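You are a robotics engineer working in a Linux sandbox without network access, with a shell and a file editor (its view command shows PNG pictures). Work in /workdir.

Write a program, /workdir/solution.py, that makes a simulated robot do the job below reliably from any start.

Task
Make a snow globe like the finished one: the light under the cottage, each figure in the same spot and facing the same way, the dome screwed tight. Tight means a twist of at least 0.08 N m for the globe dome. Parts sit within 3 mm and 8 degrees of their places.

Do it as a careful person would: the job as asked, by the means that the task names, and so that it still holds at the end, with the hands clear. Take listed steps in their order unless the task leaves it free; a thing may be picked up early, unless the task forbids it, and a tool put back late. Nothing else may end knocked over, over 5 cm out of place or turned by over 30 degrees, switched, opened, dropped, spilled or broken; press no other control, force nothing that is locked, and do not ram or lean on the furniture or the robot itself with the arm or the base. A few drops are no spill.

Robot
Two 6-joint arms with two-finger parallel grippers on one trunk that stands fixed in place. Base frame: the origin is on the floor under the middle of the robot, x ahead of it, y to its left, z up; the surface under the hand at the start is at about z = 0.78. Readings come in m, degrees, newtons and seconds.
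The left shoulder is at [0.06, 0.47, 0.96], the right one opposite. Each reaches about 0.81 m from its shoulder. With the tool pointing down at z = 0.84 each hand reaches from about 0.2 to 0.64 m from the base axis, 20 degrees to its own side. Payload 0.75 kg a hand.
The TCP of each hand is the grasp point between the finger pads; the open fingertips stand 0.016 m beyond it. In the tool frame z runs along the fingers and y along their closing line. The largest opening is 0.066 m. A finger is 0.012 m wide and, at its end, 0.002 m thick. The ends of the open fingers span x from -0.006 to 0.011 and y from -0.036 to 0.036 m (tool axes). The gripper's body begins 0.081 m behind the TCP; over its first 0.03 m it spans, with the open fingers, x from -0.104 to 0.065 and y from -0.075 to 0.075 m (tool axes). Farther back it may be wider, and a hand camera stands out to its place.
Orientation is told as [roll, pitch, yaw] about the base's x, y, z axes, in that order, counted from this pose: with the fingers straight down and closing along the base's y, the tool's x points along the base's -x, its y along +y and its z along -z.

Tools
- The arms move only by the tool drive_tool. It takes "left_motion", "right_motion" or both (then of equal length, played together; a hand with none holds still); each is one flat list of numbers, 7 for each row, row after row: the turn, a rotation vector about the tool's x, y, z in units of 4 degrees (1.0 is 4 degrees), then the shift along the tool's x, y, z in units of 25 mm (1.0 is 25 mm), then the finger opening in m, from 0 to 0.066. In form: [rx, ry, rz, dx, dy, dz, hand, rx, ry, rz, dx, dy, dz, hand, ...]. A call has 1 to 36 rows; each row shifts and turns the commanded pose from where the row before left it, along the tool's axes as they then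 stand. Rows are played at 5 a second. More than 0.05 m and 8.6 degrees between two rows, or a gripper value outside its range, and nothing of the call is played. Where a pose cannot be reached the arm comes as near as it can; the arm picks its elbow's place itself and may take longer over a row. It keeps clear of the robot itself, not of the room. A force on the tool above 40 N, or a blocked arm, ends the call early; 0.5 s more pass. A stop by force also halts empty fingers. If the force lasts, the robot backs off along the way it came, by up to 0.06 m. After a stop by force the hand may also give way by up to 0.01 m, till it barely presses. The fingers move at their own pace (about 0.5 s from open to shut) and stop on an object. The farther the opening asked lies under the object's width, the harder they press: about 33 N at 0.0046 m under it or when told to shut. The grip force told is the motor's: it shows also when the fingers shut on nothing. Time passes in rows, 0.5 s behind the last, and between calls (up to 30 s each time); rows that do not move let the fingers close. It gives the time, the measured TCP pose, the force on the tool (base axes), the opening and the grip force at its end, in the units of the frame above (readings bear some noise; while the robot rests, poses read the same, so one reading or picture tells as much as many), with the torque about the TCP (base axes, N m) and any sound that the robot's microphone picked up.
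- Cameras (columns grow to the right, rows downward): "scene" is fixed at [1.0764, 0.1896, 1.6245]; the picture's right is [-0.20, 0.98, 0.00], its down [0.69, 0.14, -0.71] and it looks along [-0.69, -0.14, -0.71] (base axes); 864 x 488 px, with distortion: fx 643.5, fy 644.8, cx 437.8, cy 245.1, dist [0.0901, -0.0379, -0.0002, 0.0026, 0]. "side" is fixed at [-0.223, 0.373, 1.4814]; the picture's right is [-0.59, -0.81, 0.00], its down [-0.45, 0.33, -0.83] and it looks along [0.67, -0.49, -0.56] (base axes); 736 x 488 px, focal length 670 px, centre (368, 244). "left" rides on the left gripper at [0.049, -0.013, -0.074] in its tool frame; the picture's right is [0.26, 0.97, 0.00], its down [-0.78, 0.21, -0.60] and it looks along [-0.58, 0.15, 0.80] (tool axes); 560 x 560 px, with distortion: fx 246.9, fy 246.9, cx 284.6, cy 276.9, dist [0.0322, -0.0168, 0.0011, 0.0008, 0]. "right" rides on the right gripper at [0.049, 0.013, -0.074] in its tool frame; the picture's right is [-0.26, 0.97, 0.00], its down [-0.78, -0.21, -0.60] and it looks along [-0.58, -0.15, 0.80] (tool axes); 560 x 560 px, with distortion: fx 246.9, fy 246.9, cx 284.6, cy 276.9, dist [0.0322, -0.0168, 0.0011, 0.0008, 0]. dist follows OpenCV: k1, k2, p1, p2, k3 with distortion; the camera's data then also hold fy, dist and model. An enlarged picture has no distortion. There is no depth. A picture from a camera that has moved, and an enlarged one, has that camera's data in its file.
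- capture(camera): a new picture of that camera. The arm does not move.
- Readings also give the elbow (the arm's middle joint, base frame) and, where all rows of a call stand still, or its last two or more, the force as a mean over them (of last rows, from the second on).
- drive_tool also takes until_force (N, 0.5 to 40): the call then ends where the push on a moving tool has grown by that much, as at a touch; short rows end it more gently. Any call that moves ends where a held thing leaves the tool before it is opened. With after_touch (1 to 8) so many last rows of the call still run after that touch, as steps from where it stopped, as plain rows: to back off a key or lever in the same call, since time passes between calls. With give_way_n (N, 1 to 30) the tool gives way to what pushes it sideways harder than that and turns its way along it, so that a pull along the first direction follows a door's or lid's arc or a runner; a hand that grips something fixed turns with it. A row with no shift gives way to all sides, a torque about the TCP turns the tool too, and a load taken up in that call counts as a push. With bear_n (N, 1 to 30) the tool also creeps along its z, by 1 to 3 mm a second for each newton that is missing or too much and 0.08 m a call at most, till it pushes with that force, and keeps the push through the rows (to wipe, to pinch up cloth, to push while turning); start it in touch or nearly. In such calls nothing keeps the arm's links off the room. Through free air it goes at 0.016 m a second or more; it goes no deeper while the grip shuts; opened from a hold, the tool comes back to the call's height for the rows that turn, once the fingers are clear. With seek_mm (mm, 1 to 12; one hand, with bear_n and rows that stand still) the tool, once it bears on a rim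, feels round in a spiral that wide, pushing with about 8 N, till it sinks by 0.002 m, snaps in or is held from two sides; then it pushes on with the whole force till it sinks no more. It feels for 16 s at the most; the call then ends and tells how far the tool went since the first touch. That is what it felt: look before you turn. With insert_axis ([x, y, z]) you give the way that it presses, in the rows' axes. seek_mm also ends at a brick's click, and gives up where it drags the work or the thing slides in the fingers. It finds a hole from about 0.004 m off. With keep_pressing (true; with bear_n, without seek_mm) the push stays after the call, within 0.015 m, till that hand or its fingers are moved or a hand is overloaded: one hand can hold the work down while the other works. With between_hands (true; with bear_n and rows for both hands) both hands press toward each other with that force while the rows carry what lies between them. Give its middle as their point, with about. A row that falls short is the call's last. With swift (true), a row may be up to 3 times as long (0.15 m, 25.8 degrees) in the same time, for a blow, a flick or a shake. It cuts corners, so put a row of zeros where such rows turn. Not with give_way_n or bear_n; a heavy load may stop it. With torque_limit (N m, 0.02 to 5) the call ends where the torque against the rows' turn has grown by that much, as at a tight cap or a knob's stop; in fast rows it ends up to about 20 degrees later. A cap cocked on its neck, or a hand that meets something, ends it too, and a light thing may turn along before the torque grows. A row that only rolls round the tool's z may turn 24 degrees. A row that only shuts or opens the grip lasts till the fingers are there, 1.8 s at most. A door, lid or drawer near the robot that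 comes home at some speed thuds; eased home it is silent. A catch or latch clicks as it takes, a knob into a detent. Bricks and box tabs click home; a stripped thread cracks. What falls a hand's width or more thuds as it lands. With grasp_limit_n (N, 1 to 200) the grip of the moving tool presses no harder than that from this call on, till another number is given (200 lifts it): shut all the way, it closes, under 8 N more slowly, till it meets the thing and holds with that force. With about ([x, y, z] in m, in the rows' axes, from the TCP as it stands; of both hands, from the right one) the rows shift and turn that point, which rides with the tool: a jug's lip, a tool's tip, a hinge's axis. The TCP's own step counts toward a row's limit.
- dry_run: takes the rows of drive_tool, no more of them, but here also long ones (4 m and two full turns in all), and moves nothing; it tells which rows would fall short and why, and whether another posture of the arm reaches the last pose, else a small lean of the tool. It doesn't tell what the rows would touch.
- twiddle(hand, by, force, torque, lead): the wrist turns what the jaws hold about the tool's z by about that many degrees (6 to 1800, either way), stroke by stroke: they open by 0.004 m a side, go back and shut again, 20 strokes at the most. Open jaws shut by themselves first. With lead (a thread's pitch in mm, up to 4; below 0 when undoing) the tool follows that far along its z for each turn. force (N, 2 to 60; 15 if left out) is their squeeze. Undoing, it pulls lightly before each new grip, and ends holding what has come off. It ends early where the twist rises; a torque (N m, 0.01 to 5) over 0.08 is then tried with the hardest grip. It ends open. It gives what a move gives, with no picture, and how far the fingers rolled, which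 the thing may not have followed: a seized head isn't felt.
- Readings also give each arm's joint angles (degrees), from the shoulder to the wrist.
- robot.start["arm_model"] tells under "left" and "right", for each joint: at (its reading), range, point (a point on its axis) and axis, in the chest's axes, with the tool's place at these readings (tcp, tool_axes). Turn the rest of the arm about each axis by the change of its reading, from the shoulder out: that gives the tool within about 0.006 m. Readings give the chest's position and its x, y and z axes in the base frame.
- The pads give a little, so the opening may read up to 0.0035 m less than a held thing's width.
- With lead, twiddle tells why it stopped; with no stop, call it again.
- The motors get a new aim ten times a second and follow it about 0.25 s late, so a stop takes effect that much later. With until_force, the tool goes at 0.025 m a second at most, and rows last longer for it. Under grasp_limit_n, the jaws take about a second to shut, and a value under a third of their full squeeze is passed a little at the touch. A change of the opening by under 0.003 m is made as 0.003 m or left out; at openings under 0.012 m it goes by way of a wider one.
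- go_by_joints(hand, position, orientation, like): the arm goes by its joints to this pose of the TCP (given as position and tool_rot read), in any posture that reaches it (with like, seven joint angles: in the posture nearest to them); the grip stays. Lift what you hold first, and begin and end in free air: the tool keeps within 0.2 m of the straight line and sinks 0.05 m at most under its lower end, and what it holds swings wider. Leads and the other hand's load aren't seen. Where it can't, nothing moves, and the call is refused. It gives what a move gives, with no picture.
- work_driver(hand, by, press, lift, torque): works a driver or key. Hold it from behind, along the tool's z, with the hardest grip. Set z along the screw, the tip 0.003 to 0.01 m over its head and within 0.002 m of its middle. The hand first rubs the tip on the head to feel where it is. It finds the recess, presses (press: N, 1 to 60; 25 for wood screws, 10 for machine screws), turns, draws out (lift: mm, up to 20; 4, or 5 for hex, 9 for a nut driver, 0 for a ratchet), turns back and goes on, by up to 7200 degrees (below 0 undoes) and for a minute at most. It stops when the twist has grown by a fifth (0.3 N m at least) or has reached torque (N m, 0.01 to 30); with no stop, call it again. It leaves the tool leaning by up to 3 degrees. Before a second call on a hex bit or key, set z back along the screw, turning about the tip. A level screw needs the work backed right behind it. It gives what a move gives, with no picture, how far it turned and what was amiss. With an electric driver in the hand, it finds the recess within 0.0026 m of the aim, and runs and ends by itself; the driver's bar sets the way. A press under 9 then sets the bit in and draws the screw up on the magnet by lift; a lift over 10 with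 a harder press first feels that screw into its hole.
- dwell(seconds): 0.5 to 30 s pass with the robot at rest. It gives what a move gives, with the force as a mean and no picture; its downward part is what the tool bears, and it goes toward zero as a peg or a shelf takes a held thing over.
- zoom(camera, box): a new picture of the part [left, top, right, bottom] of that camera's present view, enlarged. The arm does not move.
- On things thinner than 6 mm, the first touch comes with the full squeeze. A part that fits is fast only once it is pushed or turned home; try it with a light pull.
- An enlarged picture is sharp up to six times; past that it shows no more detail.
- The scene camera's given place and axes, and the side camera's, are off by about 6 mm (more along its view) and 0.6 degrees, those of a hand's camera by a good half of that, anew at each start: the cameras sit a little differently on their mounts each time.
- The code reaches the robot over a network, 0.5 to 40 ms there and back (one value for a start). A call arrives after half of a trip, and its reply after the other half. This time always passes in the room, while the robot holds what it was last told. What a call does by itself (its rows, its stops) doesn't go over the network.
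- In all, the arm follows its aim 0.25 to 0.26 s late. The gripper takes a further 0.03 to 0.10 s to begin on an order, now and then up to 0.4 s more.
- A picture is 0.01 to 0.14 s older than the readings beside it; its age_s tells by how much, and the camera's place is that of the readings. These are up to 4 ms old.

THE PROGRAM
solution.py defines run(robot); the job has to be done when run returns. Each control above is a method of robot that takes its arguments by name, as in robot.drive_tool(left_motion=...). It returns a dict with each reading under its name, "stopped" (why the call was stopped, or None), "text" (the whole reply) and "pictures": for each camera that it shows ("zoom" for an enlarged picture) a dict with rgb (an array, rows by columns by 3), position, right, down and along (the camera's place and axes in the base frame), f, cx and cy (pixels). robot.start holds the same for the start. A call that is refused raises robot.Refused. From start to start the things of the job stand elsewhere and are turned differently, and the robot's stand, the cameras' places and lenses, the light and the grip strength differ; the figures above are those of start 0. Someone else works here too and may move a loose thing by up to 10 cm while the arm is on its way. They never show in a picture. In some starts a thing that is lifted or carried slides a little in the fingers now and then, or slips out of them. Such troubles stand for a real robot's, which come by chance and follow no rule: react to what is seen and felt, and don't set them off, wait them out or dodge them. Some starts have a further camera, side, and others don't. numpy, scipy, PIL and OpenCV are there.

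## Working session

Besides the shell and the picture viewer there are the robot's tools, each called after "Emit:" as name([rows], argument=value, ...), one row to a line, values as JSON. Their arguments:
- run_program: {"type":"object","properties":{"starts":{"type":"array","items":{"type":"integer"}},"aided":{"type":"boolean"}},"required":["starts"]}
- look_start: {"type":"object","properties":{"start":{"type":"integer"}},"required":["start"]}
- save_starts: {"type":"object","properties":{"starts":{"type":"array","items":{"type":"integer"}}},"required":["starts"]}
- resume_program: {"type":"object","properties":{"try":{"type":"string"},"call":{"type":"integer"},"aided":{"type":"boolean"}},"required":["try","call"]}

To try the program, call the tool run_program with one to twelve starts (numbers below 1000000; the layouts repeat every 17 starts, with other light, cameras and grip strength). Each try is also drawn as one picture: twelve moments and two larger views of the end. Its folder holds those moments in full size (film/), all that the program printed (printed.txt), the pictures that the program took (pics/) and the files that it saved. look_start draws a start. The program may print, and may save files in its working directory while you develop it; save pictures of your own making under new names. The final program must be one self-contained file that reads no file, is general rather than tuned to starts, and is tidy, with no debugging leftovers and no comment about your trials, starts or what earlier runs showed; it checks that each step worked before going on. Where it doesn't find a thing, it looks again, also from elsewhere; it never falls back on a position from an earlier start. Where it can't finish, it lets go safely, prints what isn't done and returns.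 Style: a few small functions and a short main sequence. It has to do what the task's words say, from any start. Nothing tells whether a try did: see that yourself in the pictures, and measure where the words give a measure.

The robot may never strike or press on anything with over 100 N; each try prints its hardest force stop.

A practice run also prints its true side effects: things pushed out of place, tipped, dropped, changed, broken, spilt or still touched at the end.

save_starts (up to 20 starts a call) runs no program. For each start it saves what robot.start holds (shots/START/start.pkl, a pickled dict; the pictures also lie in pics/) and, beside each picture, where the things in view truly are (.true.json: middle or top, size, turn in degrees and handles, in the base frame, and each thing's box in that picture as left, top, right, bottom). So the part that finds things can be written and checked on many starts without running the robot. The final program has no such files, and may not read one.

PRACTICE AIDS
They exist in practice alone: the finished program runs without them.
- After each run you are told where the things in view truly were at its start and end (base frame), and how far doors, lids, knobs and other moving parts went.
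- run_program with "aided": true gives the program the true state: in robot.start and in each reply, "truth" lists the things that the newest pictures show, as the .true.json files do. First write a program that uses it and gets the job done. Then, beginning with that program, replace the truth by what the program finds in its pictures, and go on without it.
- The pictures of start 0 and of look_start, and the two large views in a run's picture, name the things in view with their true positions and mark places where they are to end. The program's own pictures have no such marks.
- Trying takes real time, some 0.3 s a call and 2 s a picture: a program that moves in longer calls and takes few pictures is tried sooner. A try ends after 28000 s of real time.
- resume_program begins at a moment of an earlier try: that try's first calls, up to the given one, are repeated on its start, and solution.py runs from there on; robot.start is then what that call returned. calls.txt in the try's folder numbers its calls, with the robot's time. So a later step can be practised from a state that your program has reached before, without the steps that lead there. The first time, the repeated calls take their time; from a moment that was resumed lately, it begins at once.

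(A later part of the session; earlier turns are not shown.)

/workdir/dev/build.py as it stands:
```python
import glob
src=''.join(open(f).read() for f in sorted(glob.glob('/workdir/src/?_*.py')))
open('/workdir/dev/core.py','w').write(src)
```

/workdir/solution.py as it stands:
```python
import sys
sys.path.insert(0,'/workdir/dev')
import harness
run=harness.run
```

```bash
cd /workdir && python3 dev/build.py && cp dev/core.py solution.py && cp dev/core.py dev/sol_080.py && wc -l solution.py && awk 'length>120 {print FILENAME": "FNR": "length}' solution.py && sed -n 1,260p solution.py
```

```text
1443 solution.py
solution.py: 154: 121
solution.py: 159: 121
solution.py: 183: 124
solution.py: 191: 122
solution.py: 193: 131
solution.py: 212: 126
solution.py: 251: 123
solution.py: 279: 128
solution.py: 297: 126
solution.py: 313: 128
solution.py: 323: 123
solution.py: 364: 129
solution.py: 410: 123
solution.py: 464: 122
solution.py: 469: 127
solution.py: 522: 125
solution.py: 546: 123
solution.py: 555: 122
solution.py: 680: 124
solution.py: 682: 127
solution.py: 703: 129
solution.py: 737: 128
solution.py: 743: 122
solution.py: 753: 129
solution.py: 765: 126
solution.py: 804: 122
solution.py: 820: 122
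solution.py: 833: 127
solution.py: 841: 127
solution.py: 890: 126
solution.py: 908: 123
solution.py: 922: 121
solution.py: 957: 122
solution.py: 974: 124
solution.py: 984: 121
solution.py: 1002: 124
solution.py: 1038: 128
solution.py: 1135: 127
solution.py: 1231: 130
solution.py: 1255: 127
solution.py: 1277: 130
solution.py: 1365: 121
solution.py: 1387: 127
"""Assemble a snow globe: find the parts by fitting their outlines to pictures, seat them one by one
under the hand's camera, and screw the dome tight."""

import collections
import itertools
import operator

import cv2
import numpy as np
from scipy.spatial import ConvexHull
from scipy.spatial.transform import Rotation

MM, TABLE = 0.001, 0.78
X, Y, Z = np.eye(3)
inv = np.linalg.inv
norm = np.linalg.norm
first = operator.itemgetter(0)


# ---------------------------------------------------------------- poses (4 x 4 matrices)

def pose(p=(0, 0, 0), R=np.eye(3)):
    T = np.eye(4)
    T[:3, :3], T[:3, 3] = R, p
    return T


def turn(axis, degrees):
    return pose(R=cv2.Rodrigues(np.radians(degrees) * np.asarray(axis, float))[0])


def raised(T, height):
    return pose(height * Z) @ T


def rotvec(T):
    return Rotation.from_matrix(T[:3, :3]).as_rotvec()


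def place(T, points):
    return points @ T[:3, :3].T + T[:3, 3]


def unit(v):
    return v / (norm(v, axis=-1, keepdims=True) + 1e-12)


def nudged(T, step):
    """T shifted by step[:3] and turned about its own origin by step[3:], in outer axes."""
    return pose(T[:3, 3] + step[:3], cv2.Rodrigues(np.array(step[3:], float))[0] @ T[:3, :3])


def step_to(A, B):
    return np.r_[B[:3, 3] - A[:3, 3], rotvec(B @ inv(A))]


def angle(a, b):
    return np.degrees(np.arccos(np.clip(unit(a) @ unit(b), -1, 1)))


def heading(v):
    return np.degrees(np.arctan2(v[1], v[0]))


# ---------------------------------------------------------------- shapes

class Shape:
    """A body made of convex pieces (colour, corners in mm), with points along its edges."""

    def __init__(self, *pieces, spacing=0.8):
        self.pieces, self.planes, rows = pieces, [], []
        for k, (_, corners) in enumerate(pieces):
            hull = ConvexHull(np.array(corners, float) * MM)
            faces = hull.equations
            self.planes.append(faces[np.unique(faces.round(5), axis=0, return_index=True)[1]])
            for i, c in itertools.product(range(len(faces)), range(3)):
                j = hull.neighbors[i, c]
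                if j > i and faces[i, :3] @ faces[j, :3] < 0.99999:
                    a, b = hull.points[np.delete(hull.simplices[i], c)]
                    n = max(1, round(norm(b - a) / (spacing * MM)))
                    rows += [[*(a + (b - a) * (s + 0.5) / n), *unit(b - a), *faces[i, :3], *faces[j, :3], k]
                             for s in range(n)]
        rows = np.array(rows)
        colours = np.array([colour for colour, _ in pieces])[rows[:, 12].astype(int)]
        seam = np.zeros(len(rows), bool)
        for (colour, _), planes in zip(pieces, self.planes):
            for one, other in (rows[:, 6:9], rows[:, 9:12]), (rows[:, 9:12], rows[:, 6:9]):
                seam |= (colours == colour) & (depth(planes, rows[:, :3] + (0.4 * one - 0.1 * other) * MM) < 0)
        self.points, self.along, self.left, self.right = np.split(rows[~seam, :12], 4, axis=1)
        self.colours = colours[~seam]
        self.corners = np.vstack([corners for _, corners in pieces]) * MM
        self.middle = (self.corners.min(0) + self.corners.max(0)) / 2
        self.radius = norm(self.corners - self.middle, axis=1).max()

    def hides(self, eye, points):
        """Which of the points (own frame) cannot be seen from the eye."""
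        hidden = np.zeros(len(points), bool)
        for planes in self.planes:
            start = planes[:, :3] @ eye[:, None] + planes[:, 3:] + 0.03 * MM
            rate = planes[:, :3] @ (points - eye).T
            at = -start / np.where(abs(rate) < 1e-12, 1e-12, rate)
            hidden |= np.where(rate < 0, at, 0).max(0) < np.where(rate >= 0, at, 1).min(0).clip(max=1)
        return hidden

    def outline(self, T, eye, others=()):
        """The visible edges at pose T: points, outward and lengthwise directions, colours, and which are creases."""
        own_eye = place(inv(T), eye)
        ray = self.points - own_eye
        a, b = (ray * self.left).sum(1), (ray * self.right).sum(1)
        crease = (a < 0) & (b < 0) & ((self.left * self.right).sum(1) < 0.75)
        keep = np.flatnonzero((a * b < 0) | crease)
        keep = keep[~self.hides(own_eye, self.points[keep])]
        for shape, U in others:
            keep = keep[~shape.hides(place(inv(U), eye), place(inv(U) @ T, self.points[keep]))]
        out = unit(np.cross(self.along[keep], ray[keep]))
        out *= np.sign((out * (self.left + self.right)[keep]).sum(1) + 1e-9)[:, None]
        return (place(T, self.points[keep]), out @ T[:3, :3].T, self.along[keep] @ T[:3, :3].T,
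                self.colours[keep], crease[keep])


def depth(planes, points):
    """Roughly how far the points lie outside a convex piece (below 0: inside)."""
    return (points @ planes[:, :3].T + planes[:, 3]).max(-1)


def lathe(*rings, at=(0, 0), sides=36):
    a = np.linspace(0, 2 * np.pi, sides, endpoint=False)
    return np.vstack([np.c_[at[0] + r * np.cos(a), at[1] + r * np.sin(a), z + 0 * a] for r, z in rings])


def hoop(inner, outer, height, sides=48):
    corners = lathe((inner, 0), (inner, height), (outer, 0), (outer, height), sides=sides).reshape(4, sides, 3)
    return [corners[:, [k - 1, k]].reshape(-1, 3) for k in range(sides)]


def box(xs, ys, zs):
    return np.array(list(itertools.product(xs, ys, zs)))


def slab(half, *xz):
    return np.array([(x, y, z) for x, z in xz for y in (-half, half)])


def fir(*tiers):
    return Shape(("tan", lathe((3.2, 0), (4, 0.8), (4, 9.5))), ("tan", lathe((8, 9.5), (8, 19.5))),
                 *[("green", lathe((r, z), (r, z + 3), (top_r, top_z))) for r, z, top_r, top_z in tiers])


FINGER = np.array([[16, 0, 9.3, 0, 1.85], [-25, -14.5, 17.7, 3.9, 19.3], [-75, -22, 34, 3, 32]])  # z, x span, y span


def fingers(gap, stages=2):
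    """The two fingers in the tool's frame; with one stage, only their well-known outer ends."""
    cuts = [[box((a, b), side * (gap / MM / 2 + np.array([c, d])), [z]) for z, a, b, c, d in FINGER] for side in (-1, 1)]
    return Shape(*[("black", np.vstack(cut[k:k + 2])) for cut in cuts for k in range(stages)], spacing=stages ** 4)


DEER_SIDE = [
    [(-11.4, 13.3), (-8.4, 13.3), (-7.7, 24.3), (-10.5, 24.3)], [(-6.4, 13.3), (-3.6, 13.3), (-4.1, 24.3), (-6.7, 24.3)],
    [(1.2, 13.3), (4.1, 13.3), (4.3, 24.3), (1.6, 24.3)], [(6.5, 13.3), (9.3, 13.3), (8.3, 24.3), (5.5, 24.3)],
    [(-10.5, 24.1), (8.3, 24.3), (9.5, 28.8), (8.8, 31.1), (4.6, 33.2), (-7.7, 32.8), (-10.7, 30.3), (-11.3, 27.8)],
    [(4.6, 33.2), (7.3, 39.6), (10.3, 40), (10.7, 35.6), (8.8, 31.1)],
    [(10.3, 40), (14.7, 38.8), (15.5, 36.9), (14.2, 35.1), (10.7, 35.6)],
    [(3.8, 46.5), (4.9, 47.1), (8.7, 40.8), (7.3, 39.6)], [(11.1, 46.6), (12.3, 46.1), (10.3, 40), (8.7, 40.8)],
    [(-14, 32.7), (-13, 33.9), (-9.4, 31.8), (-11, 29.8)]]
SHAPES = {
    "light": Shape(("pale", lathe((7.2, 0), (8, 0.8), (8, 16))), ("yellow", lathe((4, 16), (4, 21), (2, 24)))),
    "cottage": Shape(("red", box((-18, 18), (-14, 14), (0, 26))),
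                     ("white", np.vstack([box((-19, 19), (-16, 16), (26, 26.4)), box((-19, 19), [0], [41])]))),
    "tall fir": fir((12.9, 19.5, 7.05, 38.17), (10.57, 38.17, 4.56, 56.83), (7.69, 56.83, 0.7, 75.5)),
    "small fir": fir((10.91, 19.5, 5.95, 30.83), (8.93, 30.83, 3.87, 42.17), (6.55, 42.17, 0.6, 53.5)),
    "lantern": Shape(("black", lathe((3.2, 0), (4, 0.8), (4, 9.5))), ("black", lathe((7, 9.5), (7, 17.5), (3, 20.5))),
                     ("black", lathe((3, 20.5), (3, 48.5))), ("yellow", lathe((6, 48.5), (6, 57.5))),
                     ("black", lathe((7, 57.5), (7, 59.5), (1, 65.5)))),
    "deer": Shape(("brown", box((-7, 7), (-4, 4), (0, 9.5))), ("brown", box((-13, 13), (-4, 4), (9.5, 13.4))),
                  *[("brown", slab(4, *corners)) for corners in DEER_SIDE]),
    "board": Shape(("wood", box((-85, 85), (-62.5, 62.5), (15.8, 16))),
                   ("brown", box((-84.8, 84.8), (-62.3, 62.3), (0, 15.9))), spacing=3),
    "dome": Shape(*[("gold", arc) for arc in hoop(55.6, 60, 11.2)],
                  ("gold", lathe((13.1, 123.4), (13.1, 137.3), (7, 141), sides=108)), spacing=3.5),
    "plinth": Shape(("red", lathe((66, 0), (66, 5), sides=72)), ("red", lathe((63, 5), (63, 10), (61, 25), sides=72)),
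                    ("white", lathe((54.05, 35.9), (54.05, 36), sides=72)),
                    *[("hole", lathe((4.25, 36), (4.25, 36.02), at=at, sides=24)) for at in ((-36, 8), (36, 8), (22, -30))],
                    ("hole", box((-21.25, -6.75), (-32.25, -23.75), (36, 36.02))),
                    ("white", box((-18.4, 18.4), (7.6, 36.4), (36, 36.02))), spacing=1.5),
}
SEATS = {  # where each part's foot belongs in the plinth's frame, as in the finished globe
    "light": (0, 22, 25), "cottage": (0, 22, 32), "tall fir": (-36, 8, 26.5), "small fir": (36, 8, 26.5),
    "deer": (-14, -28, 26.5), "lantern": (22, -30, 26.5), "dome": (0, 0, 25)}
RIMS = {"light": 7, "cottage": 4, "dome": 11}      # how deep each goes into the plinth (mm); pegs go 9.5 mm deep
THREAD, PITCH = 6.5 * MM, 4 * MM                   # how high above its seat the loose dome rests, and its way in one turn
SHAPES["sample"] = Shape(*SHAPES["plinth"].pieces[:2], ("gold", lathe((60, 25), (60, 36.2), sides=48)),
                         ("white", lathe((54, 36.2), (54, 36.3))), ("gold", SHAPES["dome"].pieces[-1][1][::3] + 25 * Z), spacing=2)


# ---------------------------------------------------------------- pictures and pose fitting

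TINTS = {  # ln(red / green), ln(blue / green), how far each may be off, and the range of brightness
    "white": (-0.015, 0.015, 0.08, 0.1, 110, 999), "pale": (0.025, -0.025, 0.11, 0.14, 40, 999),
    "black": (0.04, -0.03, 0.18, 0.2, 1, 110), "hole": (0, 0, 9, 9, 1, 170),
    "red": (0.95, -0.03, 0.55, 0.2, 25, 999), "green": (-0.42, -0.33, 0.27, 0.26, 9, 999),
    "yellow": (0.12, -0.72, 0.16, 0.33, 80, 999), "gold": (0.15, -0.6, 0.16, 0.35, 45, 999),
    "tan": (0.13, -0.26, 0.12, 0.15, 45, 999), "pane": (0.1, -0.56, 0.18, 0.42, 60, 999),
    "brown": (0.3, -0.32, 0.26, 0.33, 9, 175), "wood": (0.2, -0.34, 0.12, 0.2, 55, 999)}


class View:
    """One picture with its camera, whose pose is `frame` and whose colour cast is `cast`."""

    def __init__(self, picture, cast=(1, 1, 1)):
        self.rgb = cv2.GaussianBlur(np.asarray(picture["rgb"], np.float32), (0, 0), 0.7)
        balanced, glare = self.rgb / np.float32(cast), self.rgb > 248       # values at the camera's limit may truly be higher
        self.logs = np.log(np.where(glare, balanced.max(2, keepdims=True), balanced) + 8).transpose(2, 0, 1)
        self.red_glare = glare[..., 0] & ~glare[..., 2]
        self.frame = pose(picture["position"], np.c_[picture["right"], picture["down"], picture["along"]])
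        self.f = np.array([picture["f"], picture.get("fy", picture["f"])])
        self.centre = np.array([picture["cx"], picture["cy"]])
        self.k1, self.k2 = picture.get("dist", (0, 0))[:2]
        self.size = np.array(self.rgb.shape[1::-1])
        self.tints = {}

    @property
    def eye(self):
        return self.frame[:3, 3]

    def pixels(self, points):
        x, y, z = np.tensordot(self.frame[:3, :3], points - self.eye, (0, -1))
        z = z.clip(0.005)
        r = ((x * x + y * y) / (z * z)).clip(max=3)
        scale = (1 + self.k1 * r + self.k2 * r * r) / z
        return np.stack([self.centre[0] + self.f[0] * scale * x, self.centre[1] + self.f[1] * scale * y], -1)

    def pixel_size(self, point):
        return max((point - self.eye) @ self.frame[:3, 2], 0.02) / self.f[0]

    def shows(self, points, margin=2):
        uv = self.pixels(points)
        return ((uv > margin) & (uv < self.size - 1 - margin)).all(-1)

    def sample(self, image, points, border=cv2.BORDER_CONSTANT):
        """The image's values at a two-dimensional array of points in space."""
        uv = self.pixels(points).astype(np.float32) - 0.5
        return cv2.remap(image, uv[..., 0], uv[..., 1], cv2.INTER_LINEAR, borderMode=border)

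    def colours(self, points):
        """The colours at a list of points, each as a multiple of its green."""
        rgb = self.sample(self.rgb, points[None])[0] + 20
        return rgb / rgb[:, 1:2]

    def tint(self, colour):
        """For each pixel: how well it suits the colour (0 to 1), and its own colour on a scale where 1 is a clear step."""
        if colour not in self.tints:
            u, v, du, dv, dark, bright = TINTS[colour]
            r, g, b = self.logs
            r = r + self.red_glare * (g + u - r).clip(0, 0.12)
            light = self.rgb.max(2) + 1
            miss = ((r - g - u) / du) ** 2 + ((b - g - v) / dv) ** 2
            suits = 1 / (1 + miss ** 3 + (dark / light) ** 8 + (light / bright) ** 8)
            self.tints[colour] = np.dstack([suits, np.sqrt(self.rgb) / 3])
        return self.tints[colour]
```

Emit:
run_program(starts=[315,316,317,318])

```text
start 315: the program ran to its end; ended at 900 s after 485 calls; force stops 0; side effects: none; picture: runs/080_start315/film.png
truly, at the start (base frame, m): globe plinth middle [0.454, -0.096, 0.798], turned -86.0 degrees; button light middle [0.486, 0.132, 0.792], turned -5.0 degrees; toy cottage middle [0.492, 0.195, 0.8], turned -84.0 degrees; tall fir middle [0.347, 0.251, 0.818], turned -164.0 degrees; small fir middle [0.321, -0.024, 0.807], turned -10.0 degrees; toy deer middle [0.365, 0.099, 0.81], turned -90.0 degrees; toy lantern middle [0.435, 0.155, 0.819], turned -90.0 degrees; globe dome middle [0.446, -0.275, 0.85], turned -111.0 degrees; figure board middle [0.4, 0.1, 0.788], turned -90.0 degrees
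truly, at the end (base frame, m): globe plinth middle [0.454, -0.095, 0.798], turned -87.0 degrees; button light middle [0.476, -0.093, 0.817], turned -41.0 degrees; toy cottage middle [0.476, -0.093, 0.832], turned -86.0 degrees; tall fir middle [0.46, -0.059, 0.844], turned 68.0 degrees; small fir middle [0.464, -0.13, 0.833], turned 0.0 degrees; toy deer middle [0.426, -0.083, 0.83], turned -87.0 degrees; toy lantern middle [0.426, -0.118, 0.839], turned -175.0 degrees; globe dome middle [0.454, -0.095, 0.876], turned 18.0 degrees; finished snow globe middle [0.46, -0.457, 0.863], turned -95.0 degrees; soft dusting brush middle [0.574, -0.36, 0.785], turned -87.0 degrees; paper hat cutout middle [0.626, 0.428, 0.781], turned 101.0 degrees; foam tape roll middle [0.649, 0.509, 0.785], turned -90.0 degrees; plywood sledge shape middle [0.661, 0.442, 0.783], turned 70.0 degrees; paper poinsettia middle [0.664, 0.445, 0.78], turned 63.0 degrees; flat paintbrush middle [0.609, -0.35, 0.785], turned -82.0 degrees
The snow globe is finished.

start 316: the program ran to its end; ended at 881 s after 586 calls; force stops 0; side effects: none; picture: runs/080_start316/film.png
truly, at the start (base frame, m): globe plinth middle [0.322, -0.198, 0.798], turned 2.0 degrees; button light middle [0.397, 0.151, 0.792], turned 161.0 degrees; toy cottage middle [0.264, 0.118, 0.8], turned -162.0 degrees; tall fir middle [0.467, -0.021, 0.818], turned 5.0 degrees; small fir middle [0.34, -0.09, 0.807], turned 153.0 degrees; toy deer middle [0.326, 0.028, 0.81], turned -83.0 degrees; toy lantern middle [0.388, 0.092, 0.819], turned -83.0 degrees; globe dome middle [0.352, -0.388, 0.85], turned -72.0 degrees; figure board middle [0.36, 0.033, 0.788], turned -83.0 degrees; soft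 dusting brush middle [0.524, -0.46, 0.785], turned -87.0 degrees; finished snow globe middle [0.366, -0.555, 0.863], turned -97.0 degrees; small sorting dish middle [0.625, -0.34, 0.793], turned -90.0 degrees; flat paintbrush middle [0.559, -0.45, 0.785], turned -82.0 degrees; paste spatula middle [0.676, -0.156, 0.787], turned -147.0 degrees; clear wrapper middle [0.587, -0.078, 0.785], its own corners [[0.553, -0.074, 0.78], [0.561, -0.098, 0.78], [0.62, -0.075, 0.78], [0.615, -0.061, 0.781]], 72% lying open; fine paintbrush middle [0.65, -0.1, 0.783], turned 23.0 degrees
truly, at the end (base frame, m): globe plinth middle [0.326, -0.201, 0.798], turned -4.0 degrees; button light middle [0.327, -0.179, 0.817], turned 153.0 degrees; toy cottage middle [0.327, -0.179, 0.832], turned -4.0 degrees; tall fir middle [0.291, -0.191, 0.844], turned -21.0 degrees; small fir middle [0.362, -0.196, 0.833], turned -131.0 degrees; toy deer middle [0.311, -0.228, 0.83], turned -4.0 degrees; toy lantern middle [0.346, -0.232, 0.839], turned 12.0 degrees; globe dome middle [0.326, -0.201, 0.876], turned -154.0 degrees; finished snow globe middle [0.366, -0.555, 0.863], turned -97.0 degrees; soft dusting brush middle [0.524, -0.46, 0.785], turned -87.0 degrees; flat paintbrush middle [0.559, -0.45, 0.785], turned -82.0 degrees; greeting card middle [0.58, 0.58, 0.78], turned -84.0 degrees; foam tape roll middle [0.599, 0.41, 0.785], turned -90.0 degrees; sponge middle [0.67, -0.57, 0.796]; paper hat cutout middle [0.576, 0.328, 0.781], turned 101.0 degrees
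Trying again: the light is not where it was
Trying again: the cottage faces the other way
The snow globe is finished.

start 317: the program ran to its end; ended at 923 s after 506 calls; force stops 1, the hardest at 40 N; side effects: none; picture: runs/080_start317/film.png
truly, at the start (base frame, m): globe plinth middle [0.352, -0.047, 0.798], turned -79.0 degrees; button light middle [0.253, 0.275, 0.792], turned -45.0 degrees; toy cottage middle [0.363, 0.119, 0.816], turned -133.0 degrees; tall fir middle [0.266, 0.146, 0.818], turned 27.0 degrees; small fir middle [0.499, 0.159, 0.807], turned -56.0 degrees; toy deer middle [0.315, 0.149, 0.81], turned -90.0 degrees; toy lantern middle [0.385, 0.205, 0.819], turned -90.0 degrees; globe dome middle [0.379, -0.213, 0.85], turned 11.0 degrees; figure board middle [0.35, 0.15, 0.788], turned -90.0 degrees; clear wrapper middle [0.587, 0.072, 0.785], its own corners [[0.553, 0.076, 0.78], [0.561, 0.051, 0.78], [0.62, 0.075, 0.78], [0.615, 0.089, 0.781]], 72% lying open; paste spatula middle [0.676, -0.006, 0.787], turned -147.0 degrees; finished snow globe middle [0.412, -0.396, 0.863], turned -81.0 degrees; small sorting dish middle [0.625, -0.19, 0.793], turned -90.0 degrees; soft dusting brush middle [0.524, -0.31, 0.785], turned -87.0 degrees; flat paintbrush middle [0.559, -0.3, 0.785], turned -82.0 degrees; fine paintbrush middle [0.65, 0.05, 0.783], turned 23.0 degrees
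truly, at the end (base frame, m): globe plinth middle [0.354, -0.05, 0.798], turned -86.0 degrees; button light middle [0.376, -0.049, 0.817], turned 29.0 degrees; toy cottage middle [0.376, -0.049, 0.832], turned -86.0 degrees; tall fir middle [0.36, -0.014, 0.844], turned 131.0 degrees; small fir middle [0.365, -0.086, 0.833], turned -20.0 degrees; toy deer middle [0.325, -0.039, 0.83], turned -86.0 degrees; toy lantern middle [0.326, -0.074, 0.839], turned -17.0 degrees; globe dome middle [0.354, -0.05, 0.876], turned 117.0 degrees; finished snow globe middle [0.412, -0.396, 0.863], turned -81.0 degrees; paper hat cutout middle [0.576, 0.478, 0.781], turned 101.0 degrees; foam tape roll middle [0.599, 0.559, 0.785], turned -90.0 degrees; plywood sledge shape middle [0.611, 0.492, 0.783], turned 70.0 degrees; paper poinsettia middle [0.614, 0.495, 0.78], turned 63.0 degrees; fox card middle [0.579, 0.377, 0.781], turned -48.0 degrees; soft dusting brush middle [0.524, -0.31, 0.785], turned -87.0 degrees; paper baubles cutout middle [0.627, 0.457, 0.782], turned -131.0 degrees
Trying again: the left arm was stopped: stopped in row 1 (left hand): the force on the tool passed its limit at 40 N (the readings are from after the stop); the commanded pose is now the measured one
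Trying again: the tall fir is not where it was
The snow globe is finished.

start 318: the program ran to its end; ended at 1004 s after 595 calls; force stops 0; side effects: none; picture: runs/080_start318/film.png
truly, at the start (base frame, m): globe plinth middle [0.46, -0.079, 0.798], turned 8.0 degrees; button light middle [0.303, 0.031, 0.808], turned -103.0 degrees; toy cottage middle [0.255, 0.011, 0.8], turned 74.0 degrees; tall fir middle [0.477, 0.057, 0.818], turned 110.0 degrees; small fir middle [0.269, -0.08, 0.807], turned -53.0 degrees; toy deer middle [0.323, 0.111, 0.81], turned -91.0 degrees; toy lantern middle [0.394, 0.165, 0.819], turned -91.0 degrees; globe dome middle [0.362, -0.251, 0.85], turned 10.0 degrees; figure board middle [0.358, 0.111, 0.788], turned -91.0 degrees; finished snow globe middle [0.407, -0.422, 0.863], turned -81.0 degrees; soft dusting brush middle [0.524, -0.36, 0.785], turned -87.0 degrees; flat paintbrush middle [0.559, -0.35, 0.785], turned -82.0 degrees; small sorting dish middle [0.625, -0.24, 0.793], turned -90.0 degrees; paste spatula middle [0.676, -0.056, 0.787], turned -147.0 degrees; clear wrapper middle [0.587, 0.022, 0.785], its own corners [[0.553, 0.026, 0.78], [0.561, 0.002, 0.78], [0.62, 0.025, 0.78], [0.615, 0.039, 0.781]], 72% lying open
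truly, at the end (base frame, m): globe plinth middle [0.461, -0.083, 0.798], turned -1.0 degrees; button light middle [0.462, -0.061, 0.817], turned -93.0 degrees; toy cottage middle [0.462, -0.061, 0.832], turned -1.0 degrees; tall fir middle [0.426, -0.074, 0.844], turned 95.0 degrees; small fir middle [0.497, -0.076, 0.833], turned -76.0 degrees; toy deer middle [0.448, -0.111, 0.83], turned -1.0 degrees; toy lantern middle [0.483, -0.114, 0.839], turned 47.0 degrees; globe dome middle [0.461, -0.083, 0.876], turned -106.0 degrees; finished snow globe middle [0.407, -0.422, 0.863], turned -81.0 degrees; soft dusting brush middle [0.524, -0.36, 0.785], turned -87.0 degrees; foam tape roll middle [0.599, 0.51, 0.785], turned -90.0 degrees; flat paintbrush middle [0.559, -0.35, 0.785], turned -82.0 degrees; greeting card middle [0.58, 0.68, 0.78], turned -84.0 degrees; fox card middle [0.579, 0.327, 0.781], turned -48.0 degrees; paper baubles cutout middle [0.627, 0.407, 0.782], turned -131.0 degrees; sponge middle [0.67, -0.47, 0.796]
Trying again: the light cannot be brought to its place by either hand
Trying again: the light cannot be brought to its place by either hand
Trying again: the light cannot be brought to its place by either hand
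The snow globe is finished.
```

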